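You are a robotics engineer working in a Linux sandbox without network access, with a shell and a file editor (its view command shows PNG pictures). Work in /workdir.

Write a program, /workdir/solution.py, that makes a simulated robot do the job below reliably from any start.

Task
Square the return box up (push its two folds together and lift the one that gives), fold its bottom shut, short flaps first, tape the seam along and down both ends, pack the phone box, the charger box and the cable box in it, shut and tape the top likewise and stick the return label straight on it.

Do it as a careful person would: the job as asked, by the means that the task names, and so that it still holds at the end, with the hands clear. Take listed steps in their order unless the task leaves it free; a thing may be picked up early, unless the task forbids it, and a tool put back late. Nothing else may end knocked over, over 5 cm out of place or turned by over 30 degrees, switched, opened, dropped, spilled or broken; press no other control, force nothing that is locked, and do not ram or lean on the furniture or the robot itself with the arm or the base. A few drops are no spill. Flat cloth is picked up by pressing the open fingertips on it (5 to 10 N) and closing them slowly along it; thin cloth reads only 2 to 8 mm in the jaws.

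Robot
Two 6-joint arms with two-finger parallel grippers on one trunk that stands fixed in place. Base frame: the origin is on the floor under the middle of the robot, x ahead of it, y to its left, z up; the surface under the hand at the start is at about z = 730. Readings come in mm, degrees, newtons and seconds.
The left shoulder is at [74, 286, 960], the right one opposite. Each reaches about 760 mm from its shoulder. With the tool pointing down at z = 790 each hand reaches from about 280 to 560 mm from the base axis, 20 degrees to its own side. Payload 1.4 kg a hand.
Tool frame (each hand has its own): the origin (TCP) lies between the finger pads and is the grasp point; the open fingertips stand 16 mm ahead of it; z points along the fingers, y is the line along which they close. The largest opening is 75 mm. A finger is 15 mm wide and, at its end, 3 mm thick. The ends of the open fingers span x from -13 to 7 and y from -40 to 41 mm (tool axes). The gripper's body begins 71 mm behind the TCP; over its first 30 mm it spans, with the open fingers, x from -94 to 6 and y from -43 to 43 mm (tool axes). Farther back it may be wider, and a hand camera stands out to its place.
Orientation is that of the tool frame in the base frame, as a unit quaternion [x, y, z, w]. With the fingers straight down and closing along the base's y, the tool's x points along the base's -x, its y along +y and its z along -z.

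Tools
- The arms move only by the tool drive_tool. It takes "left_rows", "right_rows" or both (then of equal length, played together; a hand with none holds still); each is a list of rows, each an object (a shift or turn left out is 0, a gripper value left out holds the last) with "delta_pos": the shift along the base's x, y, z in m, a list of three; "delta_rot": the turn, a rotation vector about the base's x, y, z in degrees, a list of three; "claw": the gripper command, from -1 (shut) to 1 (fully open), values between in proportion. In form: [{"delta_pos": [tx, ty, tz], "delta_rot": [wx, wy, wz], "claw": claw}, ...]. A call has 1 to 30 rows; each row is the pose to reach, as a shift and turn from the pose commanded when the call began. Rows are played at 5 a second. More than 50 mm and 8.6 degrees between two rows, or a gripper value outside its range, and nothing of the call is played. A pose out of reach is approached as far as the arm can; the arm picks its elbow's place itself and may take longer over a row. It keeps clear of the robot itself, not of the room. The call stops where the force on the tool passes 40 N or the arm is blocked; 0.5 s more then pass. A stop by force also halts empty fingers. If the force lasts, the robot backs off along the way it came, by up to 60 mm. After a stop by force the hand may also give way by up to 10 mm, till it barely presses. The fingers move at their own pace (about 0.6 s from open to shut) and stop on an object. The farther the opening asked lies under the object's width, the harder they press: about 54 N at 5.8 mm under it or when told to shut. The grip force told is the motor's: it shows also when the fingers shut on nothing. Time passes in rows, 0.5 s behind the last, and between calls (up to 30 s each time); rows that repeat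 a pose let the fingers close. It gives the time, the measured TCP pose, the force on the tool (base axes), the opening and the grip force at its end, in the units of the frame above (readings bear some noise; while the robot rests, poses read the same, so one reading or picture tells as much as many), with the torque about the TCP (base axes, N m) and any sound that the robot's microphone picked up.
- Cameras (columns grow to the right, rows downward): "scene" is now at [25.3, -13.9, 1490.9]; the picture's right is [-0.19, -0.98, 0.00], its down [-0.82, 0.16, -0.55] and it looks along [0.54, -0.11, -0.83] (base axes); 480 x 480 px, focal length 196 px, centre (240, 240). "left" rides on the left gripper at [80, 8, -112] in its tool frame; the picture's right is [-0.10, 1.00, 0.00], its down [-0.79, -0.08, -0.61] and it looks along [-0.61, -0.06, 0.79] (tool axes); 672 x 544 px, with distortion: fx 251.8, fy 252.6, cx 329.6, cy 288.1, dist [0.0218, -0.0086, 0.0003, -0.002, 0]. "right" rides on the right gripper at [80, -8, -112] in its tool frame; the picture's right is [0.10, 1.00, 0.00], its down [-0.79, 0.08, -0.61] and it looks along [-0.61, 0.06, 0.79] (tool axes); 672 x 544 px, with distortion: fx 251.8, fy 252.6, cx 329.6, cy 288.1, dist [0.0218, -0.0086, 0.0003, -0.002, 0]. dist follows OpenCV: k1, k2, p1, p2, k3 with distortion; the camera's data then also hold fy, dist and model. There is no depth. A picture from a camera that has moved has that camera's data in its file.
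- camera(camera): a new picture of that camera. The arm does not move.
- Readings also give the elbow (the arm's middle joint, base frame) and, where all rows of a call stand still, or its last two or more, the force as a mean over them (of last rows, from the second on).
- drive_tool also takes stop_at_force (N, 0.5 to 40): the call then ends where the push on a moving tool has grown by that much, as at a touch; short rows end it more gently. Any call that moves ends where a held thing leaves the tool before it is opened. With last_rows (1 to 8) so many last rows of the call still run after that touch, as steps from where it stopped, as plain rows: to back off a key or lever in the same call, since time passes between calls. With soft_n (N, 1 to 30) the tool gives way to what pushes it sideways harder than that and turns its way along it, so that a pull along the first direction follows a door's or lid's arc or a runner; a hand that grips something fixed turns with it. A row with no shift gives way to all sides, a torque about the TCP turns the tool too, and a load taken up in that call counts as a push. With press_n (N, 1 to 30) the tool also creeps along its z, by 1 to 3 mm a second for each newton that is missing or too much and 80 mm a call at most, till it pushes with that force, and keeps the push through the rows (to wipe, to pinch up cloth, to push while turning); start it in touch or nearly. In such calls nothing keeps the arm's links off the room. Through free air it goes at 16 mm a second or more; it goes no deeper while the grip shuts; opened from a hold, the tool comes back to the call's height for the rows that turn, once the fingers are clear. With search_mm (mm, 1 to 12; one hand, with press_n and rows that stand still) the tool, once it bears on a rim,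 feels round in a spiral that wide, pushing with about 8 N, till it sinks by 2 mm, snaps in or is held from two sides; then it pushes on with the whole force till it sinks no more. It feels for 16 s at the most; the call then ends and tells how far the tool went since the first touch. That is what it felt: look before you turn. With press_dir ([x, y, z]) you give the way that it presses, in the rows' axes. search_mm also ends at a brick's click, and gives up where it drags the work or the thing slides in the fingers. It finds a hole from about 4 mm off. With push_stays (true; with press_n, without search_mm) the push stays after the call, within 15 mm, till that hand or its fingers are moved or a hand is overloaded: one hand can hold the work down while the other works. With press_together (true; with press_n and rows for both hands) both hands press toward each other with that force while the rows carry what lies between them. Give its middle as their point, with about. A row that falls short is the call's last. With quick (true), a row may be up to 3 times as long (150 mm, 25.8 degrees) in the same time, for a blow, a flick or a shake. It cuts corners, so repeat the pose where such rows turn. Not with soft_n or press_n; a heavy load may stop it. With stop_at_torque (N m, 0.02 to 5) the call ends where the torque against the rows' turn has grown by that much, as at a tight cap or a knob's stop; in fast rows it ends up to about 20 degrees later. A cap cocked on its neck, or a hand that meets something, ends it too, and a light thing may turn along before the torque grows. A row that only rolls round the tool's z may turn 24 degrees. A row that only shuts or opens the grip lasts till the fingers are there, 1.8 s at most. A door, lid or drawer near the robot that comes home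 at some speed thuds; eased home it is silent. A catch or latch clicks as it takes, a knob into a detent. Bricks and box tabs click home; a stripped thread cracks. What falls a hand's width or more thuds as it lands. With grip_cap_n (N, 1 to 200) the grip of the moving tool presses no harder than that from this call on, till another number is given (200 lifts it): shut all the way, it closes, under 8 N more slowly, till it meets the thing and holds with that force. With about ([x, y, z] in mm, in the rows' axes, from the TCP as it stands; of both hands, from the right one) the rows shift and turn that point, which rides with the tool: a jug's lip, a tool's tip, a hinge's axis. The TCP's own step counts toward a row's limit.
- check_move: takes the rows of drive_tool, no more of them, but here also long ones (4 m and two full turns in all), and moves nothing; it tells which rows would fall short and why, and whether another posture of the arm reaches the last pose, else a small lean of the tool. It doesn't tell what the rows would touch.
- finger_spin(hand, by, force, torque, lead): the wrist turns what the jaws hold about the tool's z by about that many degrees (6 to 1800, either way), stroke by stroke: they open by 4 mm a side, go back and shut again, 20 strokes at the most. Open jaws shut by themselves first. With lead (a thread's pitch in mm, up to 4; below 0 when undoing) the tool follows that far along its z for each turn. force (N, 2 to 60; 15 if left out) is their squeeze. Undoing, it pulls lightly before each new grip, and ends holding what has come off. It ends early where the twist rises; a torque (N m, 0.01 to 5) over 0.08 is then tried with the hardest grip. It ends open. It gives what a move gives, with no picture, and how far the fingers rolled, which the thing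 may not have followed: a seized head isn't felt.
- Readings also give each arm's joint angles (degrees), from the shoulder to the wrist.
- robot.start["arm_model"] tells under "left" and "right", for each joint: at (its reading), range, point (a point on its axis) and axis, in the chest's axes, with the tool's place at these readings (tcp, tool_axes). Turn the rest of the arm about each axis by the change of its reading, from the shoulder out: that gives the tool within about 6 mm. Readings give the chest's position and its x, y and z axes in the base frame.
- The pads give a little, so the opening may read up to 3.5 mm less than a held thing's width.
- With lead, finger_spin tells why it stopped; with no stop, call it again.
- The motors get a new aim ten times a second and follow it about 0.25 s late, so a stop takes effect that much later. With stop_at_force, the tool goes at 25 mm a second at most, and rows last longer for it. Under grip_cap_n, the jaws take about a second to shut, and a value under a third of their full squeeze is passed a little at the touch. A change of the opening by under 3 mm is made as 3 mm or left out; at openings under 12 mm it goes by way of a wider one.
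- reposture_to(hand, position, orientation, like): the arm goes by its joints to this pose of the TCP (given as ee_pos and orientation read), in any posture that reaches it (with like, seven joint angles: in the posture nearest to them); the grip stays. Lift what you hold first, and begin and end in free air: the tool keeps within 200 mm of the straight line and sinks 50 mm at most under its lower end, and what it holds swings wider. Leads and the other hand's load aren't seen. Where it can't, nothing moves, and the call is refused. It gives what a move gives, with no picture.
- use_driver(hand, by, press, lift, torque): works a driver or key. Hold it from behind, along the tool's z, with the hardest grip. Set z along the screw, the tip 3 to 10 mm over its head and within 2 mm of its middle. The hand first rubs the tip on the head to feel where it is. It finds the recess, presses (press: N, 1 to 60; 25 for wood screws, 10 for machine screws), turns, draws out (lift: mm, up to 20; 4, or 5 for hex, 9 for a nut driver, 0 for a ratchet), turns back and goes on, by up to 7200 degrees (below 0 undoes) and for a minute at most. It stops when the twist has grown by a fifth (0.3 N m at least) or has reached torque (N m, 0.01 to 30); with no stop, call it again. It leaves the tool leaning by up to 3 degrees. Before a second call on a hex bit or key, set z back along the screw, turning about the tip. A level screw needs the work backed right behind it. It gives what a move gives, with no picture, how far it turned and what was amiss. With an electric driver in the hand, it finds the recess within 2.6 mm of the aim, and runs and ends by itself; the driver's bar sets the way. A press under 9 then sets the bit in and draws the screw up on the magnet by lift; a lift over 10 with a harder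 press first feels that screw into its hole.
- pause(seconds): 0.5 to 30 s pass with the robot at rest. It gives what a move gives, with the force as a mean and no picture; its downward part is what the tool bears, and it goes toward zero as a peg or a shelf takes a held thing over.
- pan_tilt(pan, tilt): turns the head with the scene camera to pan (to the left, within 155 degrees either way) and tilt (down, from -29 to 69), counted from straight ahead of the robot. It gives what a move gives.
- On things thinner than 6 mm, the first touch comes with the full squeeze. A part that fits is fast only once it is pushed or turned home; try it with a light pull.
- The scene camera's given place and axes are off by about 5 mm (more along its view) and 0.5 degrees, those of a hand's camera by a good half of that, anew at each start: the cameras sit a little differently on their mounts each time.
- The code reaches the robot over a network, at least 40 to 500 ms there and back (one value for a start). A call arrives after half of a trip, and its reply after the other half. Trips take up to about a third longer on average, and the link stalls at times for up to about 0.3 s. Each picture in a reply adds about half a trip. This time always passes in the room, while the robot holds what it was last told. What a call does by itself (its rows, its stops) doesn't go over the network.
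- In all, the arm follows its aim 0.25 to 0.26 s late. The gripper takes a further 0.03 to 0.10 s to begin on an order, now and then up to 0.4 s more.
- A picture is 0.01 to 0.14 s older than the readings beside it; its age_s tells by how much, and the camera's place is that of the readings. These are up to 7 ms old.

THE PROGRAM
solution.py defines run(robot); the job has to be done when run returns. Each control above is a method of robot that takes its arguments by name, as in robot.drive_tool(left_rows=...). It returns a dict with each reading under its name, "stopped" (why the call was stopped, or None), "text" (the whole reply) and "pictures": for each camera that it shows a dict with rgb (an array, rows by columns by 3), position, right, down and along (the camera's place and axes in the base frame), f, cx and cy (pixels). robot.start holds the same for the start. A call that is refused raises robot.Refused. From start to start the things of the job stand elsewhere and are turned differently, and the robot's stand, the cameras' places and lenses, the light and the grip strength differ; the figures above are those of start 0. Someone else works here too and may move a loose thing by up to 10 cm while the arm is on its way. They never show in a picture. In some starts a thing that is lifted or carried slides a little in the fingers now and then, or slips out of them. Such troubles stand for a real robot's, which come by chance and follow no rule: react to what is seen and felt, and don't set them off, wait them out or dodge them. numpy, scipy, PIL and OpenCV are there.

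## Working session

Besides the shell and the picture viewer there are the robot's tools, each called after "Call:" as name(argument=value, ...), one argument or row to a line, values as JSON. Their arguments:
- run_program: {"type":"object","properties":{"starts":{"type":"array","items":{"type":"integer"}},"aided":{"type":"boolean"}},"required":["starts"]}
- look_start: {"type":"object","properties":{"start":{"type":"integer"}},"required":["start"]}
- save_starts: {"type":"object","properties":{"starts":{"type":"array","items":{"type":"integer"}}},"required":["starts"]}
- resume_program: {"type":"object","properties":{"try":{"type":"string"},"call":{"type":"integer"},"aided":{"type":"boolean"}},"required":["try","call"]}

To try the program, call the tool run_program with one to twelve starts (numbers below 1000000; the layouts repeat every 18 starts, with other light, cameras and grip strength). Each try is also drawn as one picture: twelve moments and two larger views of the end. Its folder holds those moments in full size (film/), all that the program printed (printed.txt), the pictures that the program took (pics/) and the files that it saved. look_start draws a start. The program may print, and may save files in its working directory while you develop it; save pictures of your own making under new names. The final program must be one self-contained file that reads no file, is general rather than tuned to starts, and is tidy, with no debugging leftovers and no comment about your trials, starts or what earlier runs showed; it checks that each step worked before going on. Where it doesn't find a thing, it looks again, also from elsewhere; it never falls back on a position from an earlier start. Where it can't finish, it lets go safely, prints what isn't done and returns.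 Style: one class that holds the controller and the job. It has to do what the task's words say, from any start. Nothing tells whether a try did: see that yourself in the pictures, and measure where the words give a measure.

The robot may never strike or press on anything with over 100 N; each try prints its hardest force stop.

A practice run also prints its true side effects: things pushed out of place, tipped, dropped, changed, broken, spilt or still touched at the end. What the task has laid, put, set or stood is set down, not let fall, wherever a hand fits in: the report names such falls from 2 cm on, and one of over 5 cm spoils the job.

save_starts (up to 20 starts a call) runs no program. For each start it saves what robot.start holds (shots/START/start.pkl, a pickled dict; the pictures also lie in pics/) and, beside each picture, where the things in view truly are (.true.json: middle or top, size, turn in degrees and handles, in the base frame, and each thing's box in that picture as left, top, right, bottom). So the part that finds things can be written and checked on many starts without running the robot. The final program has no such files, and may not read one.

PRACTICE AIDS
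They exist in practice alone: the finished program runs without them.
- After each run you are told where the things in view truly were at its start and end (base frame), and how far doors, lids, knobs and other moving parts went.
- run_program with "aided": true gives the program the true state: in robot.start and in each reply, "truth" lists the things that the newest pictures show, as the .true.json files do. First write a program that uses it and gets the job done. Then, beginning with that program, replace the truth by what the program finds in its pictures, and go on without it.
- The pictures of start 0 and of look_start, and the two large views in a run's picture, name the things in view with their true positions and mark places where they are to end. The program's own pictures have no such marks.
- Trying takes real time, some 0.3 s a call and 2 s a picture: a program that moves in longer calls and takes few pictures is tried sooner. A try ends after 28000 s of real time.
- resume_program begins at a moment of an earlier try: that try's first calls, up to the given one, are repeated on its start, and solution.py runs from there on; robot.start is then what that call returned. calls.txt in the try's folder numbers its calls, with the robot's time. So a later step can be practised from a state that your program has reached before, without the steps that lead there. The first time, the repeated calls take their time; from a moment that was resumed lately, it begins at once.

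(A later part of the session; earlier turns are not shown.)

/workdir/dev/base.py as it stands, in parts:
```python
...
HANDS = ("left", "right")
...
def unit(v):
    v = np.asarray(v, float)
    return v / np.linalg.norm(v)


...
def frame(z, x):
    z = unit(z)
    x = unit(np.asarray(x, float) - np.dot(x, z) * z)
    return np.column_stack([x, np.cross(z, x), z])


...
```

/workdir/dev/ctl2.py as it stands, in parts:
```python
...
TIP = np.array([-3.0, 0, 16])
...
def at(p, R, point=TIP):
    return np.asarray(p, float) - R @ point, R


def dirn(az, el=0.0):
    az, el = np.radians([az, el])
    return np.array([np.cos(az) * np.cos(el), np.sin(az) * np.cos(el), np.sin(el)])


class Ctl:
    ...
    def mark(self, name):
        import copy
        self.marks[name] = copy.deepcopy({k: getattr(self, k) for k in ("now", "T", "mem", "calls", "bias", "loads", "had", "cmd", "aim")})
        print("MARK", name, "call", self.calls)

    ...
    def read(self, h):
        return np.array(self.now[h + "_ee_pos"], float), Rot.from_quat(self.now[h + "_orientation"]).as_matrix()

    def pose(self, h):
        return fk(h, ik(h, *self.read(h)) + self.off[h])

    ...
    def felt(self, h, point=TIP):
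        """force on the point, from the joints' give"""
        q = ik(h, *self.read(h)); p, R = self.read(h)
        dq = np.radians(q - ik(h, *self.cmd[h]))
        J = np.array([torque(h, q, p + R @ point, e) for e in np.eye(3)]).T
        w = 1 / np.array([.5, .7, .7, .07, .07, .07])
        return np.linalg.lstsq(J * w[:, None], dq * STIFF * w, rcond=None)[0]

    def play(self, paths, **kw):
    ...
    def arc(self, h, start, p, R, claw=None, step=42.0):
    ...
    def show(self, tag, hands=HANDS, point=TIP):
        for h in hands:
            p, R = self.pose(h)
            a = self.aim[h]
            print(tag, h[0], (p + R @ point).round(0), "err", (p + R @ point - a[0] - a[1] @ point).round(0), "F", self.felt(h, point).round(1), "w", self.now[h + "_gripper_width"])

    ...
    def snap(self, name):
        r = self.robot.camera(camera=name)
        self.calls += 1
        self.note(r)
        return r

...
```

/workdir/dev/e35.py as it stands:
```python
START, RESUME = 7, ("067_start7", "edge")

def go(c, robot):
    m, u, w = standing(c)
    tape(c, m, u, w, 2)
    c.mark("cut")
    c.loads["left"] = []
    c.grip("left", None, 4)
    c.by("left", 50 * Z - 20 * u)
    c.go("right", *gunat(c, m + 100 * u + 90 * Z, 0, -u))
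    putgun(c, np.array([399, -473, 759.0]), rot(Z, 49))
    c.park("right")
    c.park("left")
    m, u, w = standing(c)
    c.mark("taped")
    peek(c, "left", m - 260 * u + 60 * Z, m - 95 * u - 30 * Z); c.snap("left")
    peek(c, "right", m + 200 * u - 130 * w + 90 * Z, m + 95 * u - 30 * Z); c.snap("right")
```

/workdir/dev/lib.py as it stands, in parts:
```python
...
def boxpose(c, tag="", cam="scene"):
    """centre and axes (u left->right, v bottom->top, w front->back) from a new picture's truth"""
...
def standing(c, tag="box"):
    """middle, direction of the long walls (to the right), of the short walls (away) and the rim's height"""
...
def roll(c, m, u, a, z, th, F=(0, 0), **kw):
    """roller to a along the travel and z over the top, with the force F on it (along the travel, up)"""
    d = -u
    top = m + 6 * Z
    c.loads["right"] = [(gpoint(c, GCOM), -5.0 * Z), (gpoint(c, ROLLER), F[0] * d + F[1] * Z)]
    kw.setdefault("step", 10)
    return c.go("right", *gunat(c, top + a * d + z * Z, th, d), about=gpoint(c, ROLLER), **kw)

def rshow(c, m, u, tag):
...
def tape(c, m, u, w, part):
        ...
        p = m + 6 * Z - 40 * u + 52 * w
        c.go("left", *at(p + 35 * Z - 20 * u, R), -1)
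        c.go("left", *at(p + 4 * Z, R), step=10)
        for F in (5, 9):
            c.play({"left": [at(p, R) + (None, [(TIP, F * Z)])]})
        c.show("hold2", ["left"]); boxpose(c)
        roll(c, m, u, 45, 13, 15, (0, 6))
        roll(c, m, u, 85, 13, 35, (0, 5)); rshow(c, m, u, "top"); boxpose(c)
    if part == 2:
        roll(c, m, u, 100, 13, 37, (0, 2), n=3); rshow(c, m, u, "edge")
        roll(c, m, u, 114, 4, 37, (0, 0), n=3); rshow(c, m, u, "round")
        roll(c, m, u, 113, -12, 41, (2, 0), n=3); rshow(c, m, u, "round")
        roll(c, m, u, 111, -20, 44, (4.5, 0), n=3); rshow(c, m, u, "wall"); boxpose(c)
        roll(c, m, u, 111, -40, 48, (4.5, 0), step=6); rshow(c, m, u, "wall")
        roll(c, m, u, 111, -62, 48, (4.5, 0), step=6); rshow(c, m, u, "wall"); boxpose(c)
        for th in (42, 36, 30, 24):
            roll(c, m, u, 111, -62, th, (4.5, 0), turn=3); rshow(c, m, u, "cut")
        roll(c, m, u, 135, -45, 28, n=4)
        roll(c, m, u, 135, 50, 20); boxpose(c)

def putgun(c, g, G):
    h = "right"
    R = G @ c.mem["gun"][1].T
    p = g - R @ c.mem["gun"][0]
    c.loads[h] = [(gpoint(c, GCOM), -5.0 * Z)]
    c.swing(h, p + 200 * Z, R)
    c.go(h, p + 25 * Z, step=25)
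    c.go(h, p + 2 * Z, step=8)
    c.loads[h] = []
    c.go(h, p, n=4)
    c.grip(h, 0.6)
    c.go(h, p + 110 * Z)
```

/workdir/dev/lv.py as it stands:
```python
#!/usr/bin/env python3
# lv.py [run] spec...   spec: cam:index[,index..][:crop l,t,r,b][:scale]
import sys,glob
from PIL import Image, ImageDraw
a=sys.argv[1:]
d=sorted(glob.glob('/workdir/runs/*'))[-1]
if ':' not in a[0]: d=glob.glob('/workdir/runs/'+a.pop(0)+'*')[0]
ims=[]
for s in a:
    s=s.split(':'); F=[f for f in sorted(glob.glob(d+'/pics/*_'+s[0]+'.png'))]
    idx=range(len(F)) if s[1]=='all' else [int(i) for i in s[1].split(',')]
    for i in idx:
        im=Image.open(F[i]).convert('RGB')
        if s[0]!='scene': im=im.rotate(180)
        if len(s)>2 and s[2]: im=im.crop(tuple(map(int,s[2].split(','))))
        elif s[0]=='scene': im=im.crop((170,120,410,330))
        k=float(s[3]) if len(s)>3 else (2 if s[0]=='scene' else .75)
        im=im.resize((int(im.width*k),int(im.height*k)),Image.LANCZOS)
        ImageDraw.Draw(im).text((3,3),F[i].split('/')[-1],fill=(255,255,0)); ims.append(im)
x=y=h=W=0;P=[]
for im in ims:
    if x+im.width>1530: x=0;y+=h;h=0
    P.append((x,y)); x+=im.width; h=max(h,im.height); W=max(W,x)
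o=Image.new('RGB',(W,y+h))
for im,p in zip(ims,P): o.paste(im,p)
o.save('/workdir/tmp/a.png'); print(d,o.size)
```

View /workdir/tmp/a.png

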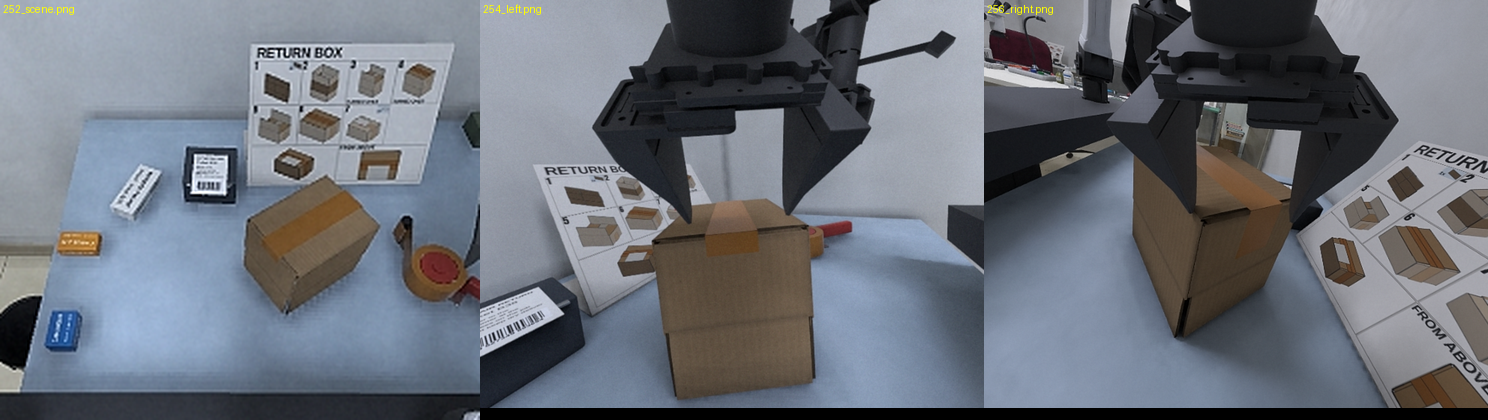

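```bash
cd /workdir/dev; python3 - <<'E'
s=open('lib.py').read()
i=s.index("    if part == 2:"); j=s.index("def putgun")
s=s[:i]+'''    if part == 2:
        roll(c, m, u, 100, 13, 37, (0, 2), n=3); rshow(c, m, u, "edge")
        roll(c, m, u, 112, 4, 37, (0, 0), n=3); rshow(c, m, u, "round")
        c.play({"left": [c.aim["left"] + (None, [(TIP, 11 * Z + 2 * u)])]})
        roll(c, m, u, 111, -14, 42, (3, 0), n=3); rshow(c, m, u, "round")
        roll(c, m, u, 110, -20, 46, (6.5, 0), n=3); rshow(c, m, u, "wall"); boxpose(c)
        roll(c, m, u, 110, -40, 50, (6.5, 0), step=6); rshow(c, m, u, "wall")
        roll(c, m, u, 110, -62, 50, (6.5, 0), step=6); rshow(c, m, u, "wall"); boxpose(c)
        for th in (44, 38, 32):
            roll(c, m, u, 110, -62, th, (6.5, 0), turn=3); rshow(c, m, u, "cut")
            if "snap" in c.now.get("heard", ""): break
        roll(c, m, u, 135, -55, 32, n=4)
        roll(c, m, u, 125, 50, 15); boxpose(c)

'''+s[j:]
open('lib.py','w').write(s)
E
sed -i '/peek(c, "right"/d' e35.py; ./mk e35.py
```

```text
1 go:824 tape:795 roll:623 {'apart': 5}
2 go:824 tape:796 roll:623 {'apart': 2}
3 go:824 tape:797 {'apart': 4}
4 go:824 tape:798 roll:623 {'apart': 3}
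11 go:824 tape:805 roll:623 {'apart': 3}
12 go:824 tape:806 roll:623 {'apart': 0}
calls 24 OK
```

Call:
resume_program(
  try="067_start7",
  call=175,
  aided=true,
)

```text
start 7: the program ran to its end; ended at 365 s after 29 calls; force stops 0; side effects: none; picture: runs/070_start7/film.png
truly, at the start (base frame, mm): return box middle [505.0, -211.0, 732.0], turned -106.0 degrees; phone box middle [645.0, 193.0, 745.0], turned 156.0 degrees; return box inside top [467.0, -199.0, 803.0], turned -106.0 degrees; charger box middle [359.0, 53.0, 747.0], turned -37.0 degrees; cable box middle [525.0, 16.0, 743.0], turned -146.0 degrees; return label middle [647.0, 22.0, 805.0], turned -92.0 degrees; return box front bottom flap middle [427.0, -188.0, 732.0], turned to 0.0 degrees (shut 90.0, open 0.0); return box left bottom flap middle [438.0, -165.0, 738.0], turned to 0.0 degrees (shut 90.0, open 0.0); return box back bottom flap middle [388.0, -322.0, 741.0], turned to 0.0 degrees (shut 90.0, open 0.0); return box left wall middle [512.0, -187.0, 738.0], turned to 2.0 degrees (shut 90.0, open 0.0); return box back wall middle [466.0, -345.0, 741.0], turned to 178.0 degrees (shut 90.0, open 0.0); return box left top flap middle [587.0, -209.0, 738.0], turned to 0.0 degrees (shut 90.0, open 0.0); return box front top flap middle [583.0, -234.0, 732.0], turned to 0.0 degrees (shut 90.0, open 0.0); return box back top flap middle [544.0, -368.0, 741.0], turned to 0.0 degrees (shut 90.0, open 0.0); label feeder middle [673.0, 21.0, 767.0], turned -92.0 degrees
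truly, at the end (base frame, mm): return box middle [392.0, -207.0, 846.0], turned -57.0 degrees; phone box middle [645.0, 193.0, 745.0], turned 156.0 degrees; return box inside top [452.0, -168.0, 886.0], turned -57.0 degrees; charger box middle [302.0, 298.0, 747.0], turned 0.0 degrees; return label middle [647.0, 22.0, 805.0], turned -92.0 degrees; return box left bottom flap middle [418.0, -117.0, 888.0], turned to 89.9 degrees (shut 90.0, open 0.0); return box left wall middle [399.0, -87.0, 846.0], turned to 89.9 degrees (shut 90.0, open 0.0); return box back bottom flap middle [482.0, -148.0, 892.0], turned to 90.2 degrees (shut 90.0, open 0.0); return box front bottom flap middle [422.0, -188.0, 892.0], turned to 90.2 degrees (shut 90.0, open 0.0); return box left top flap middle [399.0, -87.0, 769.0], turned to 0.0 degrees (shut 90.0, open 0.0); return box back wall middle [512.0, -128.0, 846.0], turned to 90.1 degrees (shut 90.0, open 0.0); return box right bottom flap middle [486.0, -219.0, 888.0], turned to 89.9 degrees (shut 90.0, open 0.0); return box back top flap middle [511.0, -129.0, 765.0], turned to 1.1 degrees (shut 90.0, open 0.0); return box front top flap middle [392.0, -207.0, 765.0], turned to 0.6 degrees (shut 90.0, open 0.0); return box right wall middle [506.0, -248.0, 846.0], turned to 89.9 degrees (shut 90.0, open 0.0); return box right top flap middle [505.0, -249.0, 769.0], turned to 0.1 degrees (shut 90.0, open 0.0)
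truly, parts that move: return box front bottom flap turns from 90 (shut) to 0 (open) degrees: 0 at the start, 0 to 90.3 on the way, 90.2 at the end; return box left bottom flap turns from 90 (shut) to 0 (open) degrees: 0 at the start, 0 to 90 on the way, 89.9 at the end; return box back bottom flap turns from 90 (shut) to 0 (open) degrees: 0 at the start, 0 to 90.2 on the way, 90.2 at the end; return box left wall turns from 90 (shut) to 0 (open) degrees: 2 at the start, 2 to 89.9 on the way, 89.9 at the end; return box back wall turns from 90 (shut) to 0 (open) degrees: 178 at the start, 90.1 to 178 on the way, 90.1 at the end; return box left top flap turns from 90 (shut) to 0 (open) degrees: 0 at the start, 0 to 0 on the way, 0 at the end; return box front top flap turns from 90 (shut) to 0 (open) degrees: 0 at the start, 0 to 0.6 on the way, 0.6 at the end; return box back top flap turns from 90 (shut) to 0 (open) degrees: 0 at the start, 0 to 1.3 on the way, 1.1 at the end
box #176 [ 452. -167.  846.] u az -57 el -0 v [ 0.  0. -1.] walls 90 90 ? bot lrfb 90 ? 90 90 top 0 ? ? 1
edge a 103 z 6 side 3 th 36 F [-0.1  0.1 -0.7] w 21.9
round a 114 z 9 side -2 th 36 F [ 0.2 -0.5 -0.1] w 21.9
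round a 103 z 2 side -3 th 42 F [2.7 1.5 0.4] w 21.9
heard rip
wall a 101 z -9 side 2 th 47 F [5.6 0.  0.3] w 21.9
 #182 [ 452. -167.  846.] u az -57 el -0 v [-0. -0. -1.] walls 90 90 ? bot lrfb 90 ? 90 90 top 0 ? 0 1
heard rip
wall a 101 z -31 side 1 th 51 F [ 5.5  0.3 -0.2] w 21.9
heard rip
wall a 101 z -53 side 0 th 51 F [ 5.3  0.3 -0.5] w 21.9
 #185 [ 452. -167.  846.] u az -57 el -0 v [-0. -0. -1.] walls 90 90 ? bot lrfb 90 ? 90 90 top 0 ? 0 1
cut a 101 z -54 side 1 th 45 F [6.3 1.6 0.8] w 21.9
heard snap
cut a 101 z -54 side 1 th 40 F [6.2 1.7 1.2] w 21.9
 #190 [ 452. -168.  846.] u az -57 el -0 v [-0.  0. -1.] walls 90 90 ? bot lrfb 90 ? 90 90 top 0 ? 0 1
MARK cut call 190
box #202 [ 452. -168.  846.] u az -57 el -0 v [-0.  0. -1.] walls 90 90 ? bot lrfb 90 ? 90 90 top 0 ? 1 1
MARK taped call 202
```

```bash
cd /workdir/dev; ./lv.py scene:-1:130,110,370,320:2 left:-1
```

```text
/workdir/runs/070_start7 (984, 420)
```

View /workdir/tmp/a.png

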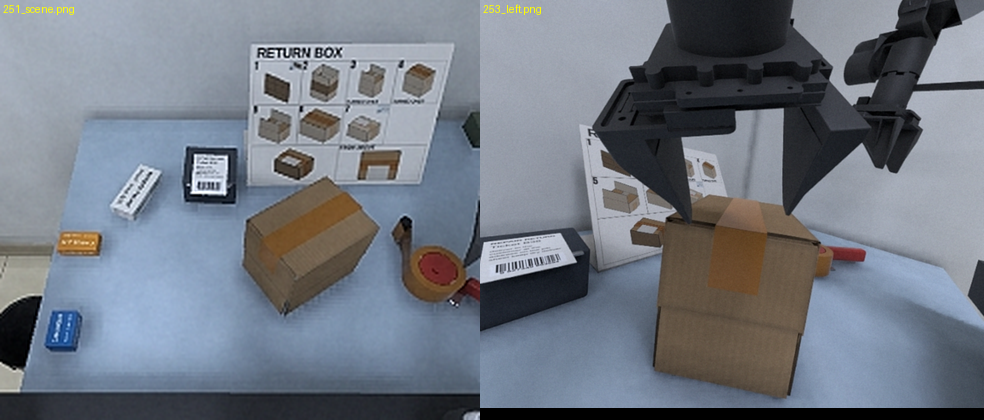

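```bash
cd /workdir/dev; cat >> lib.py <<'E'

def pivot(c, m, u, w, to, az, F=5.0):
    """hang the bottom-up box between two fingertips so that it swings onto its far wall"""
    def hands(p, u, gap, load=0, bear=0):
        t = np.radians(62)
        RL = frame(u * np.sin(t) - Z * np.cos(t), -u)
        RR = frame(-Z - 0.27 * u + 0.15 * np.cross(Z, u), -u)
        a, b = np.array([-13., 0, 16]), np.array([6., 0, 16])
        return {"left": at(p - (99 + gap) * u, RL, a) + (-1, [(a, -load * u - bear * Z)]),
                "right": at(p + (99 + gap) * u, RR, b) + (-1, [(b, load * u - bear * Z)])}
    def run(rows):
        c.play({h: [r[h] for r in rows] for h in HANDS})
    p0 = np.r_[(m - 56 * w)[:2], 828]
    H = hands(p0 + 110 * Z, u, 45)
    c.play({h: c.arc(h, c.aim[h], *H[h][:2], -1) for h in HANDS})
    run([hands(p0 + z * Z, u, g) for z, g in ((80, 35), (50, 25), (25, 20), (0, 15), (0, 8), (0, 2))])
    c.show("near")
    run([hands(p0, u, 0, F * k / 6) for k in range(1, 7)]); c.show("held"); boxpose(c, "held")
    p1, u1 = np.r_[to, 730 + 130], dirn(az)
    def stage(k, z):
        p = p0 + (p1 - p0) * k; p[2] = z
        return hands(p, unit(u + (u1 - u) * k), 0, F, 0.65)
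    path = lambda k: stage(k, np.interp(k, (0, .25, .5, .75, 1), (828, 868, 895, 908, 905)))
    for k0 in (0, .25, .5, .75):
        run([path(k) for k in np.linspace(k0, k0 + .25, 5)[1:]]); c.show("k%.2f" % k0); boxpose(c)
    for z0, z1 in ((905, 880), (880, 858)):
        run([stage(1, z) for z in np.linspace(z0, z1, 5)[1:]]); boxpose(c)
    run([hands(p1, u1, 0, F * k / 4) for k in (3, 2, 1, 0)] + [hands(p1, u1, 15), hands(p1 + 30 * Z, u1, 30), hands(p1 + 70 * Z, u1, 45)])
    return boxpose(c, "lying")
E
cat > e36.py <<'E'
START, RESUME = 7, ("070_start7", "taped")

def go(c, robot):
    m, u, w = standing(c)
    pivot(c, m, u, w, (480, -120), -75)
    c.mark("lying")
E
./mk e36.py
```

```text
calls 0 kdir/solution.py')['run'](f); err=None
         ~~~~~~~~~~~~~~~~~~~~~~~~~~~~~~~~~~~~~~~~~~~~~^^^
  File "/workdir/solution.py", line 326, in run
    go(c, robot)
    ~~^^^^^^^^^^
  File "/workdir/solution.py", line 853, in go
    pivot(c, m, u, w, (480, -120), -75)
    ~~~~~^^^^^^^^^^^^^^^^^^^^^^^^^^^^^^
  File "/workdir/solution.py", line 834, in pivot
    c.play({h: c.arc(h, c.aim[h], *H[h][:2], -1) for h in HANDS})
    ~~~~~~^^^^^^^^^^^^^^^^^^^^^^^^^^^^^^^^^^^^^^^^^^^^^^^^^^^^^^^
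  File "/workdir/solution.py", line 200, in play
    raise RuntimeError("out of reach %s %s %s" % (h, p, q))
RuntimeError: out of reach right [ 470.15 -335.71  969.97] [-14.    45.74  45.99  91.57  76.05  34.99]
```

```bash
cd /workdir/dev; sed -i 's/RR = frame(-Z - 0.27 \* u + 0.15 \* np.cross(Z, u), -u)/RR = frame(-Z - 0.3 * u + 0.6 * np.cross(Z, u), -u)/' lib.py; ./mk e36.py
```

```text
1 go:853 pivot:834 {'slab': 6}
2 go:853 pivot:835 {'slab': -5}
3 go:853 pivot:837 {'slab': -2}
calls 10 OK
```

Call:
resume_program(
  try="070_start7",
  call=202,
  aided=true,
)

```text
start 7: the program ran to its end; ended at 385 s after 19 calls; force stops 0; side effects: none; picture: runs/071_start7/film.png
truly, at the start (base frame, mm): return box middle [505.0, -211.0, 732.0], turned -106.0 degrees; phone box middle [645.0, 193.0, 745.0], turned 156.0 degrees; return box inside top [467.0, -199.0, 803.0], turned -106.0 degrees; charger box middle [359.0, 53.0, 747.0], turned -37.0 degrees; cable box middle [525.0, 16.0, 743.0], turned -146.0 degrees; return label middle [647.0, 22.0, 805.0], turned -92.0 degrees; return box front bottom flap middle [427.0, -188.0, 732.0], turned to 0.0 degrees (shut 90.0, open 0.0); return box left bottom flap middle [438.0, -165.0, 738.0], turned to 0.0 degrees (shut 90.0, open 0.0); return box back bottom flap middle [388.0, -322.0, 741.0], turned to 0.0 degrees (shut 90.0, open 0.0); return box left wall middle [512.0, -187.0, 738.0], turned to 2.0 degrees (shut 90.0, open 0.0); return box back wall middle [466.0, -345.0, 741.0], turned to 178.0 degrees (shut 90.0, open 0.0); return box left top flap middle [587.0, -209.0, 738.0], turned to 0.0 degrees (shut 90.0, open 0.0); return box front top flap middle [583.0, -234.0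, 732.0], turned to 0.0 degrees (shut 90.0, open 0.0); return box back top flap middle [544.0, -368.0, 741.0], turned to 0.0 degrees (shut 90.0, open 0.0); label feeder middle [673.0, 21.0, 767.0], turned -92.0 degrees
truly, at the end (base frame, mm): return box middle [379.0, -206.0, 846.0], turned -64.0 degrees; phone box middle [645.0, 193.0, 745.0], turned 156.0 degrees; return box inside top [443.0, -174.0, 886.0], turned -64.0 degrees; charger box middle [302.0, 298.0, 747.0], turned 0.0 degrees; cable box middle [503.0, 304.0, 743.0], turned 89.0 degrees; return label middle [647.0, 22.0, 805.0], turned -92.0 degrees; return box right bottom flap middle [471.0, -229.0, 888.0], turned to 89.8 degrees (shut 90.0, open 0.0); return box right wall middle [487.0, -261.0, 846.0], turned to 89.9 degrees (shut 90.0, open 0.0); return box back bottom flap middle [476.0, -158.0, 892.0], turned to 90.2 degrees (shut 90.0, open 0.0); return box front bottom flap middle [411.0, -190.0, 892.0], turned to 90.2 degrees (shut 90.0, open 0.0); return box left wall middle [401.0, -87.0, 846.0], turned to 89.9 degrees (shut 90.0, open 0.0); return box back wall middle [508.0, -142.0, 846.0], turned to 90.1 degrees (shut 90.0, open 0.0); return box left bottom flap middle [416.0, -119.0, 888.0], turned to 89.8 degrees (shut 90.0, open 0.0); return box left top flap middle [401.0, -87.0, 769.0], turned to 0.0 degrees (shut 90.0, open 0.0); return box back top flap middle [507.0, -142.0, 765.0], turned to 1.3 degrees (shut 90.0, open 0.0); return box front top flap middle [379.0, -206.0, 765.0], turned to 0.6 degrees (shut 90.0, open 0.0)
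truly, parts that move: return box front bottom flap turns from 90 (shut) to 0 (open) degrees: 0 at the start, 0 to 90.3 on the way, 90.2 at the end; return box left bottom flap turns from 90 (shut) to 0 (open) degrees: 0 at the start, 0 to 90 on the way, 89.8 at the end; return box back bottom flap turns from 90 (shut) to 0 (open) degrees: 0 at the start, 0 to 90.2 on the way, 90.2 at the end; return box left wall turns from 90 (shut) to 0 (open) degrees: 2 at the start, 2 to 89.9 on the way, 89.9 at the end; return box back wall turns from 90 (shut) to 0 (open) degrees: 178 at the start, 90.1 to 178 on the way, 90.1 at the end; return box left top flap turns from 90 (shut) to 0 (open) degrees: 0 at the start, 0 to 0 on the way, 0 at the end; return box front top flap turns from 90 (shut) to 0 (open) degrees: 0 at the start, 0 to 0.6 on the way, 0.6 at the end; return box back top flap turns from 90 (shut) to 0 (open) degrees: 0 at the start, 0 to 7.3 on the way, 1.3 at the end
box #203 [ 452. -168.  846.] u az -57 el -0 v [-0.  0. -1.] walls 90 90 ? bot lrfb 90 ? 90 90 top 0 ? 1 1
near l [ 348. -110.  821.] err [1. 0. 2.] F [-0.6  1.8  1.1] w 0.0
near r [ 466. -289.  823.] err [-1.  0. -3.] F [ 0.3  0.6 -0.5] w 0.0
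held l [ 351. -114.  826.] err [ 4. -3.  7.] F [-2.4  4.6  0.6] w 0.0
held r [ 460. -281.  825.] err [-6.  6. -1.] F [ 2.5 -2.8 -0.3] w 0.0
held #207 [ 449. -164.  846.] u az -58 el 0 v [ 0. -0. -1.] walls 90 90 ? bot lrfb 90 ? 90 90 top 0 ? 1 1
k0.00 l [376. -94. 866.] err [ 2. -6.  6.] F [ 0.5  0.7 -2.1] w 0.0
k0.00 r [ 475. -267.  866.] err [-2.  5.  0.] F [ 2.6 -2.9 -0.2] w 0.0
 #209 [ 446. -161.  846.] u az -59 el 0 v [ 0.  0. -1.] walls 90 90 ? bot lrfb 90 ? 90 90 top 0 ? 0 1
k0.25 l [402. -73. 895.] err [ 2. -8.  9.] F [ 1.1  0.  -2.5] w 0.0
k0.25 r [ 484. -248.  893.] err [-4.  9.  0.] F [ 2.6 -2.2 -0.9] w 0.0
 #211 [ 439. -158.  846.] u az -64 el 0 v [ 0. -0. -1.] walls 90 90 ? bot lrfb 90 ? 90 90 top 0 ? 0 1
k0.50 l [431. -59. 922.] err [  5. -17.  23.] F [ 1.6 -1.6 -1.3] w 0.0
k0.50 r [ 485. -218.  908.] err [-14.  23.   2.] F [ 0.3  0.2 -0.6] w 0.0
 #213 [ 441. -156.  846.] u az -65 el 0 v [ 0.  0. -1.] walls 90 90 ? bot lrfb 90 ? 90 90 top 0 ? 0 1
k0.75 l [455. -37. 918.] err [  2. -17.  22.] F [ 1.4 -1.  -0.5] w 0.0
k0.75 r [ 498. -200.  910.] err [-11.  24.   7.] F [-0.7 -0.5  0.8] w 0.0
 #215 [ 441. -156.  846.] u az -65 el 0 v [ 0.  0. -1.] walls 90 90 ? bot lrfb 90 ? 90 90 top 0 ? 0 1
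 #217 [ 445. -154.  848.] u az -65 el 0 v [-0.01 -0.01 -1.  ] walls 90 90 ? bot lrfb 90 ? 90 90 top 0 ? 0 3
 #219 [ 455. -149.  850.] u az -65 el 0 v [-0.06 -0.03 -1.  ] walls 90 90 ? bot lrfb 90 ? 90 90 top 0 ? 0 7
lying #221 [ 444. -174.  846.] u az -64 el -0 v [ 0.  0. -1.] walls 90 90 ? bot lrfb 90 ? 90 90 top 0 ? 1 1
MARK lying call 221
```

```bash
cd /workdir/dev; cat > e37.py <<'E'
START, RESUME = 7, ("070_start7", "taped")

def go(c, robot):
    m, u, w = standing(c)
    def hands(p, gap, load=0, bear=0, t=62, cl=-1):
        t = np.radians(t)
        RL = frame(u * np.sin(t) - Z * np.cos(t), -u)
        RR = frame(-Z - 0.3 * u + 0.6 * np.cross(Z, u), -u)
        a, b = np.array([-13., 0, 16]), np.array([6., 0, 16])
        return {"left": at(p - (99 + gap) * u, RL, a) + (cl, [(a, -load * u - bear * Z)]),
                "right": at(p + (99 + gap) * u, RR, b) + (-1, [(b, load * u - bear * Z)])}
    def run(rows):
        c.play({h: [r[h] for r in rows] for h in HANDS})
    def tell(tag):
        mm, K = boxpose(c, tag)
        for h, pt in (("left", [-13., 0, 16]), ("right", [6., 0, 16])):
            p, R = c.pose(h)
            print("    ", h[0], (K.T @ (p + R @ pt - mm)).round(0), "F u,w,z", (np.array([u, w, Z]) @ c.felt(h)).round(1))
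    p0 = np.r_[(m - 56 * w)[:2], 828]
    H = hands(p0 + 110 * Z, 45)
    c.play({h: c.arc(h, c.aim[h], *H[h][:2], -1) for h in HANDS})
    run([hands(p0 + z * Z, g) for z, g in ((80, 35), (50, 25), (25, 20), (0, 15), (0, 8), (0, 2))])
    F = 8.5
    run([hands(p0, 0, F * k / 6) for k in range(1, 7)]); tell("held")
    for z in (10, 20, 35, 50):
        run([hands(p0 + z * Z, 0, F, .5)] * 2); tell("z%d" % z)
    c.snap("left"); c.snap("right")
E
./mk e37.py
```

```text
1 go:869 {'slab': 6}
2 go:870 {'slab': -5}
3 go:872 {'slab': -1}
calls 7 OK
```

Call:
resume_program(
  try="070_start7",
  call=202,
  aided=true,
)

```text
start 7: the program ran to its end; ended at 377 s after 15 calls; force stops 0; side effects: wc carton right is still touched; wc carton left is still touched; picture: runs/072_start7/film.png
truly, at the start (base frame, mm): return box middle [505.0, -211.0, 732.0], turned -106.0 degrees; phone box middle [645.0, 193.0, 745.0], turned 156.0 degrees; return box inside top [467.0, -199.0, 803.0], turned -106.0 degrees; charger box middle [359.0, 53.0, 747.0], turned -37.0 degrees; cable box middle [525.0, 16.0, 743.0], turned -146.0 degrees; return label middle [647.0, 22.0, 805.0], turned -92.0 degrees; return box front bottom flap middle [427.0, -188.0, 732.0], turned to 0.0 degrees (shut 90.0, open 0.0); return box left bottom flap middle [438.0, -165.0, 738.0], turned to 0.0 degrees (shut 90.0, open 0.0); return box back bottom flap middle [388.0, -322.0, 741.0], turned to 0.0 degrees (shut 90.0, open 0.0); return box left wall middle [512.0, -187.0, 738.0], turned to 2.0 degrees (shut 90.0, open 0.0); return box back wall middle [466.0, -345.0, 741.0], turned to 178.0 degrees (shut 90.0, open 0.0); return box left top flap middle [587.0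, -209.0, 738.0], turned to 0.0 degrees (shut 90.0, open 0.0); return box front top flap middle [583.0, -234.0, 732.0], turned to 0.0 degrees (shut 90.0, open 0.0); return box back top flap middle [544.0, -368.0, 741.0], turned to 0.0 degrees (shut 90.0, open 0.0); label feeder middle [673.0, 21.0, 767.0], turned -92.0 degrees
truly, at the end (base frame, mm): return box middle [388.0, -204.0, 846.0], turned -58.0 degrees; phone box middle [645.0, 193.0, 745.0], turned 156.0 degrees; return box inside top [449.0, -166.0, 886.0], turned -58.0 degrees; charger box middle [302.0, 298.0, 747.0], turned 0.0 degrees; cable box middle [503.0, 304.0, 743.0], turned 89.0 degrees; return label middle [647.0, 22.0, 805.0], turned -92.0 degrees; return box left wall middle [397.0, -84.0, 846.0], turned to 89.9 degrees (shut 90.0, open 0.0); return box right wall middle [501.0, -247.0, 846.0], turned to 89.9 degrees (shut 90.0, open 0.0); return box right bottom flap middle [482.0, -217.0, 888.0], turned to 89.8 degrees (shut 90.0, open 0.0); return box left bottom flap middle [416.0, -114.0, 888.0], turned to 89.8 degrees (shut 90.0, open 0.0); return box front bottom flap middle [418.0, -185.0, 892.0], turned to 90.2 degrees (shut 90.0, open 0.0); return box left top flap middle [397.0, -84.0, 769.0], turned to 0.0 degrees (shut 90.0, open 0.0); return box right top flap middle [501.0, -247.0, 769.0], turned to 0.1 degrees (shut 90.0, open 0.0); return box back bottom flap middle [479.0, -146.0, 892.0], turned to 90.1 degrees (shut 90.0, open 0.0); return box front top flap middle [389.0, -204.0, 765.0], turned to 0.5 degrees (shut 90.0, open 0.0); return box back wall middle [510.0, -127.0, 846.0], turned to 90.1 degrees (shut 90.0, open 0.0)
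truly, parts that move: return box front bottom flap turns from 90 (shut) to 0 (open) degrees: 0 at the start, 0 to 90.2 on the way, 90.2 at the end; return box left bottom flap turns from 90 (shut) to 0 (open) degrees: 0 at the start, 0 to 89.9 on the way, 89.8 at the end; return box back bottom flap turns from 90 (shut) to 0 (open) degrees: 0 at the start, 0 to 90.2 on the way, 90.1 at the end; return box left wall turns from 90 (shut) to 0 (open) degrees: 2 at the start, 2 to 89.9 on the way, 89.9 at the end; return box back wall turns from 90 (shut) to 0 (open) degrees: 178 at the start, 90.1 to 178 on the way, 90.1 at the end; return box left top flap turns from 90 (shut) to 0 (open) degrees: 0 at the start, 0 to 0 on the way, 0 at the end; return box front top flap turns from 90 (shut) to 0 (open) degrees: 0 at the start, 0 to 0.6 on the way, 0.5 at the end; return box back top flap turns from 90 (shut) to 0 (open) degrees: 0 at the start, 0 to 0 on the way, 0 at the end
box #203 [ 452. -168.  846.] u az -57 el 0 v [-0. -0. -1.] walls 90 90 90 bot lrfb 90 90 90 90 top ? 0 1 ?
held #207 [ 449. -165.  846.] u az -58 el -0 v [-0. -0. -1.] walls 90 90 90 bot lrfb 90 90 90 90 top 0 0 1 ?
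     l [-88.  10. -55.] F u,w,z [-8.3  0.9  0.3]
     r [ 96.  18. -54.] F u,w,z [ 7.   0.4 -0.2]
z10 #209 [ 449. -165.  846.] u az -57 el -0 v [-0. -0. -1.] walls 90 90 90 bot lrfb 90 90 90 90 top 0 0 0 ?
     l [-88.   0. -54.] F u,w,z [-6.3  0.9 -0.9]
     r [ 96.   9. -54.] F u,w,z [ 7.2  1.2 -1.1]
z20 #211 [ 449. -165.  846.] u az -58 el -0 v [-0. -0. -1.] walls 90 90 90 bot lrfb 90 90 90 90 top 0 0 0 ?
     l [-89. -10. -54.] F u,w,z [-7.3  0.9 -0. ]
     r [ 96.  -0. -54.] F u,w,z [ 7.2  1.4 -1.3]
z35 #213 [ 449. -165.  846.] u az -58 el -0 v [-0. -0. -1.] walls 90 90 90 bot lrfb 90 90 90 90 top 0 0 0 ?
     l [-89. -25. -54.] F u,w,z [-7.4  0.8 -0.1]
     r [ 96. -16. -54.] F u,w,z [ 7.   0.7 -0.9]
z50 #215 [ 449. -165.  846.] u az -58 el -0 v [-0. -0. -1.] walls 90 90 90 bot lrfb 90 90 90 90 top 0 0 0 ?
     l [-89. -39. -54.] F u,w,z [-6.4  0.9 -0.7]
     r [ 96. -31. -54.] F u,w,z [ 6.9  0.7 -1.1]
```

```bash
cd /workdir/runs; grep -l "clampflip(c, m" */solution.py | while read f; do d=$(dirname $f); if sed -n '/^def go(c, robot)/,$p' $f | grep -q clampflip; then echo "== $d: $(sed -n '/^def go(c, robot)/,$p' $f | grep clampflip | head -2)"; cut -c1-130 $d/printed.txt | sed 's/walls.*//' | head -24; fi; done 2>/dev/null | tail -75
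```

```text
    clampflip(c, m, K[:, 0], np.array([390, 0, 846.0]), -Y)
    ~~~~~~~~~^^^^^^^^^^^^^^^^^^^^^^^^^^^^^^^^^^^^^^^^^^^^^^
  File "solution.py", line 502, in clampflip
    c.play({"left": c.arc("left", c.aim["left"], *L, w / 37.5 - 1), "right": c.arc("right", c.aim["right"], *R, w / 37.5 - 1)})
    ~~~~~~^^^^^^^^^^^^^^^^^^^^^^^^^^^^^^^^^^^^^^^^^^^^^^^^^^^^^^^^^^^^^^^^^^^^^^^^^^^^^^^^^^^^^^^^^^^^^^^^^^^^^^^^^^^^^^^^^^^^^
  File "solution.py", line 200, in play
    raise RuntimeError("out of reach %s %s %s" % (h, p, q))
RuntimeError: out of reach left [429.33 198.83 868.28] [  -6.45   35.84  101.18   60.33   20.66 -119.09]
== 031_start7:     clampflip(c, m, K[:, 0], np.array([390, 0, 846.0]), -Y)
start #57 [417.  21. 803.] u az -94 el -2 v [ 1.   -0.06  0.  ] 
near l [425. 123. 807.] err [2. 1. 3.] F [-0.1  0.8  0.9] w 35.1
near r [411. -81. 803.] err [-0. -1. -1.] F [-1.4 -1.1  0. ] w 35.1
held l [421. 117. 806.] err [-2. -3.  2.] F [1.4 2.6 1.6] w 35.1
held r [409. -74. 807.] err [-2.  3.  3.] F [-0.2 -2.9 -0.1] w 35.1
held #62 [417.  20. 804.] u az -93 el -0 v [ 1.   -0.05  0.  ] 
up l [421. 117. 833.] err [-2. -3. -1.] F [1.9 2.2 0.7] w 35.1
up r [410. -74. 837.] err [-1.  4.  3.] F [ 0.3 -2.1 -1.3] w 35.1
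up #64 [417.  21. 832.] u az -93 el 1 v [ 1.   -0.04 -0.  ] 
turned l [410. 105. 893.] err [ 7. -5. 15.] F [2.9 3.1 0.9] w 35.1
turned r [405. -85. 893.] err [ 1.  4. 15.] F [-1.1 -5.   2.5] w 34.8
turned #67 [391.  16. 804.] u az -91 el -2 v [ 1.   -0.02  0.  ] 
down l [405.  93. 878.] err [15. -6. 32.] F [4.4 4.7 4.3] w 34.8
down r [403. -98. 875.] err [13.  1. 29.] F [-0.3 -9.   7.7] w 34.8
flipped #72 [386.  13. 802.] u az -92 el -5 v [ 1.   -0.04  0.  ] 
MARK standing call 72
== 032_start7:     clampflip(c, m, K[:, 0], np.array([390, 0, 846.0]), -Y, F=6)
start #57 [417.  21. 803.] u az -94 el -2 v [ 1.   -0.06  0.  ] 
near l [425. 124. 806.] err [1. 2. 2.] F [-0.4  1.7  1.7] w 35.1
near r [410. -81. 803.] err [-1. -1. -1.] F [-1.4 -1.4  0.4] w 35.1
held l [422. 116. 807.] err [-2. -1.  3.] F [0.3 6.7 2.6] w 34.8
held r [409. -73. 806.] err [-2.  1.  2.] F [-2.  -7.   0.6] w 35.1
held #62 [417.  21. 804.] u az -93 el -0 v [ 1.   -0.05 -0.  ] 
up l [423. 116. 834.] err [-1. -1. -0.] F [2.2 5.1 2.1] w 35.1
up r [412. -74. 837.] err [1. 1. 3.] F [-1.1 -6.3 -0.5] w 35.1
up #64 [419.  20. 832.] u az -92 el 1 v [ 1.   -0.04  0.01] 
k0.15 l [404.  97. 881.] err [ -5. -10.   3.] F [ 3.7 -0.9 -0.7] w 35.1
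k0.15 r [396. -77. 884.] err [-2.  8.  6.] F [ 1.1 -1.7 -0.7] w 35.1
 #66 [411.  16. 834.] u az -86 el 19 v [ 1.    0.06 -0.01] 
k0.30 l [403.  93. 891.] err [ -7. -13.  13.] F [1.7 0.4 0.8] w 35.1
k0.30 r [393. -73. 889.] err [-4. 13. 11.] F [ 0.4 -0.7 -0.8] w 35.1
 #68 [402.  18. 840.] u az -87 el 23 v [1.   0.05 0.  ] 
k0.50 l [404.  91. 892.] err [ -5. -15.  14.] F [ 2.1 -0.8 -0.5] w 35.1
k0.50 r [394. -72. 889.] err [-4. 13. 11.] F [-0.3 -0.9 -0.8] w 35.1
 #70 [396.  19. 839.] u az -91 el 22 v [ 1.   -0.02  0.  ] 
k0.70 l [408.  90. 896.] err [ -2. -17.  18.] F [ 2.4 -0.9  0. ] w 35.1
k0.70 r [394. -72. 888.] err [-4. 13. 10.] F [ 0.2  0.  -1.2] w 35.1
 #72 [391.  19. 837.] u az -94 el 21 v [ 1.   -0.06 -0.  ] 
turned l [404.  89. 900.] err [ -0. -18.  22.] F [ 1.4 -0.3  0.8] w 35.1
turned r [401. -72. 888.] err [-3. 13. 10.] F [-0.9 -0.8 -0.4] w 35.1
turned #74 [390.  19. 838.] u az -94 el 22 v [ 1.   -0.08 -0.  ] 
== 033_start7:     clampflip(c, m, K[:, 0], np.array([390, 0, 846.0]), -Y, F=6)
start #57 [417.  21. 803.] u az -94 el -2 v [ 1.   -0.06  0.  ] 
near l [425. 124. 806.] err [1. 2. 2.] F [-0.4  1.7  1.7] w 35.1
near r [410. -81. 803.] err [-1. -1. -1.] F [-1.4 -1.4  0.4] w 35.1
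held l [422. 116. 807.] err [-2. -1.  3.] F [0.3 6.7 2.6] w 34.8
held r [409. -73. 806.] err [-2.  1.  2.] F [-2.  -7.   0.6] w 35.1
held #62 [417.  21. 804.] u az -93 el -0 v [ 1.   -0.05 -0.  ] 
up l [423. 116. 834.] err [-1. -1. -0.] F [2.2 5.1 2.1] w 35.1
up r [412. -74. 837.] err [1. 1. 3.] F [-1.1 -6.3 -0.5] w 35.1
up #64 [419.  20. 832.] u az -92 el 1 v [ 1.   -0.04  0.01] 
z45 l [423. 116. 849.] err [ 0. -1. -0.] F [2.1 4.9 1.6] w 35.1
z45 r [414. -74. 852.] err [3. 1. 3.] F [-0.7 -5.8 -0.9] w 35.1
 #66 [420.  20. 846.] u az -92 el 1 v [ 1.   -0.03  0.01] 
z60 l [422. 116. 864.] err [-1. -1.  0.] F [2.2 4.9 1.6] w 35.1
z60 r [414. -74. 867.] err [3. 1. 3.] F [-0.3 -5.4 -1.1] w 35.1
 #68 [420.  20. 861.] u az -91 el 1 v [ 1.   -0.03  0.01] 
z75 l [420. 116. 878.] err [-3. -1. -1.] F [2.  5.1 1.4] w 35.1
z75 r [414. -74. 883.] err [3. 1. 4.] F [-0.5 -5.7 -0.7] w 35.1
 #70 [419.  21. 876.] u az -91 el 1 v [ 1.   -0.02  0.01] 
k0.08 l [420. 116. 877.] err [-3. -1. -2.] F [2.5 4.3 0.5] w 35.1
k0.08 r [413. -74. 882.] err [2. 1. 3.] F [ 1.  -4.7 -1. ] w 35.1
 #72 [418.  21. 874.] u az -91 el 1 v [ 0.99 -0.02 -0.11] 
k0.16 l [414. 105. 882.] err [ -9. -12.   3.] F [ 3.2 -0.9 -0.5] w 35.1
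k0.16 r [408. -64. 888.] err [-3. 11.  9.] F [ 0.  -2.1 -0.4] w 35.1
 #74 [420.  27. 842.] u az -84 el 21 v [ 1.    0.08 -0.05] 
```

```bash
cd /workdir/dev; ./lv.py scene:-1:130,110,370,320:2 left:-1 right:-1
```

```text
/workdir/runs/072_start7 (1488, 420)
```

View /workdir/tmp/a.png

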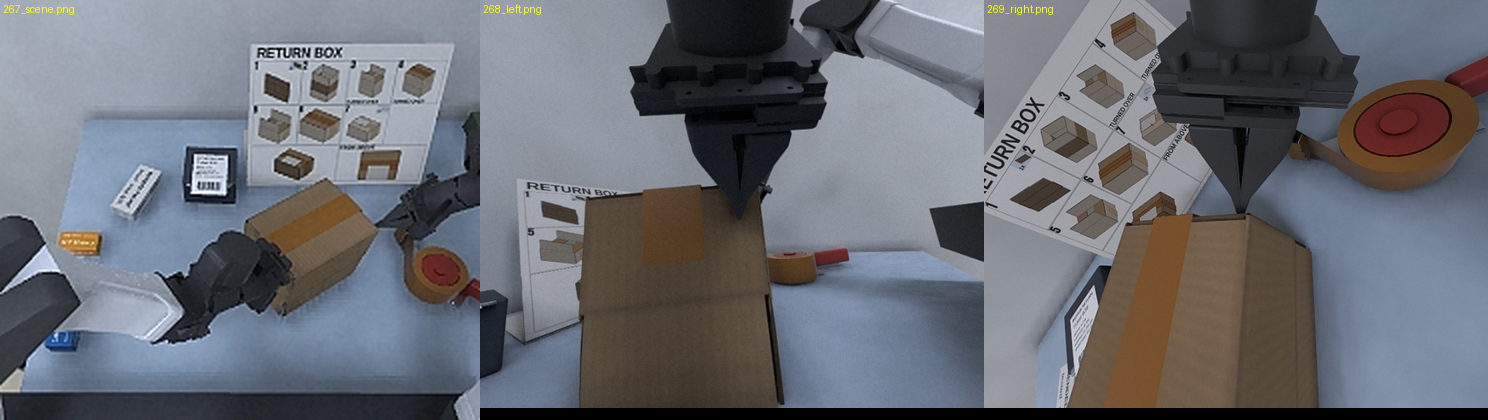

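```bash
cd /workdir/dev; cat > e37.py <<'E'
START, RESUME = 7, ("070_start7", "taped")

def go(c, robot):
    m, u, w = standing(c)
    def hands(p, gap, load=0, bear=0, t=62, cl=-1, cr=-1):
        t = np.radians(t)
        RL = frame(u * np.sin(t) - Z * np.cos(t), -u)
        RR = frame(-Z - 0.3 * u + 0.6 * np.cross(Z, u), -u)
        a, b = np.array([-13., 0, 16]), np.array([6., 0, 16])
        return {"left": at(p - (99 + gap) * u, RL, a) + (cl, [(a, -load * u - bear * Z)]),
                "right": at(p + (99 + gap) * u, RR, b) + (cr, [(b, load * u - bear * Z)])}
    def run(rows):
        c.play({h: [r[h] for r in rows] for h in HANDS})
    def tell(tag):
        import io, contextlib
        with contextlib.redirect_stdout(io.StringIO()): mm, K = boxpose(c, tag)
        out = [tag, mm.round(0), K[:, 1].round(2)]
        for h, pt in (("left", [-13., 0, 16]), ("right", [6., 0, 16])):
            p, R = c.pose(h)
            out += [h[0], (K.T @ (p + R @ pt - mm)).round(0), (np.array([u, w, Z]) @ c.felt(h)).round(1)]
        print(*out)
        return np.r_[mm[:2], 892]
    p0 = np.r_[(m - 40 * w)[:2], 840]
    H = hands(p0 + 110 * Z, 45)
    c.play({h: c.arc(h, c.aim[h], *H[h][:2], -1) for h in HANDS})
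    run([hands(p0 + z * Z, g) for z, g in ((80, 35), (50, 25), (25, 20), (0, 15))])
    F = 7
    for k in (dict(t=62, cl=-.3), dict(t=72), dict(t=82), dict(t=82, cl=-.3, cr=-.5)):
        print(k)
        run([hands(p0, g, **k) for g in (15, 15, 15, 8, 2)])
        run([hands(p0, 0, F * j / 6, **k) for j in range(1, 7)]); tell("held")
        run([hands(p0 + z * Z, 0, F, .5, **k) for z in (6, 12, 18, 24)]); tell("up")
        run([hands(p0 + z * Z, 0, F, **k) for z in (12, 0)] + [hands(p0, 0, F * j / 3, **k) for j in (2, 1, 0)] + [hands(p0, 15, **k)])
        m = tell("off")
        p0 = np.r_[(m - 40 * w)[:2], 840]
E
./mk e37.py
```

```text
2 go:874 {'slab': 8}
3 go:878 {'slab': 8}
4 go:879 {'slab': 13}
6 go:881 {'slab': 8}
7 go:878 {'slab': -31}
8 go:879 {'slab': -25}
9 go:880 {'slab': -14}
10 go:881 {'slab': -31}
11 go:878 {'ml': 0, 'slab': -58}
12 go:879 {'ml': 0, 'slab': -49}
13 go:880 {'ml': 0, 'slab': -46}
14 go:881 {'ml': 0, 'slab': -58}
15 go:878 {'ml': 0, 'slab': -58}
16 go:879 {'ml': 0, 'slab': -49}
17 go:880 {'ml': 0, 'slab': -46}
18 go:881 {'ml': 0, 'slab': -58}
calls 18 OK
```

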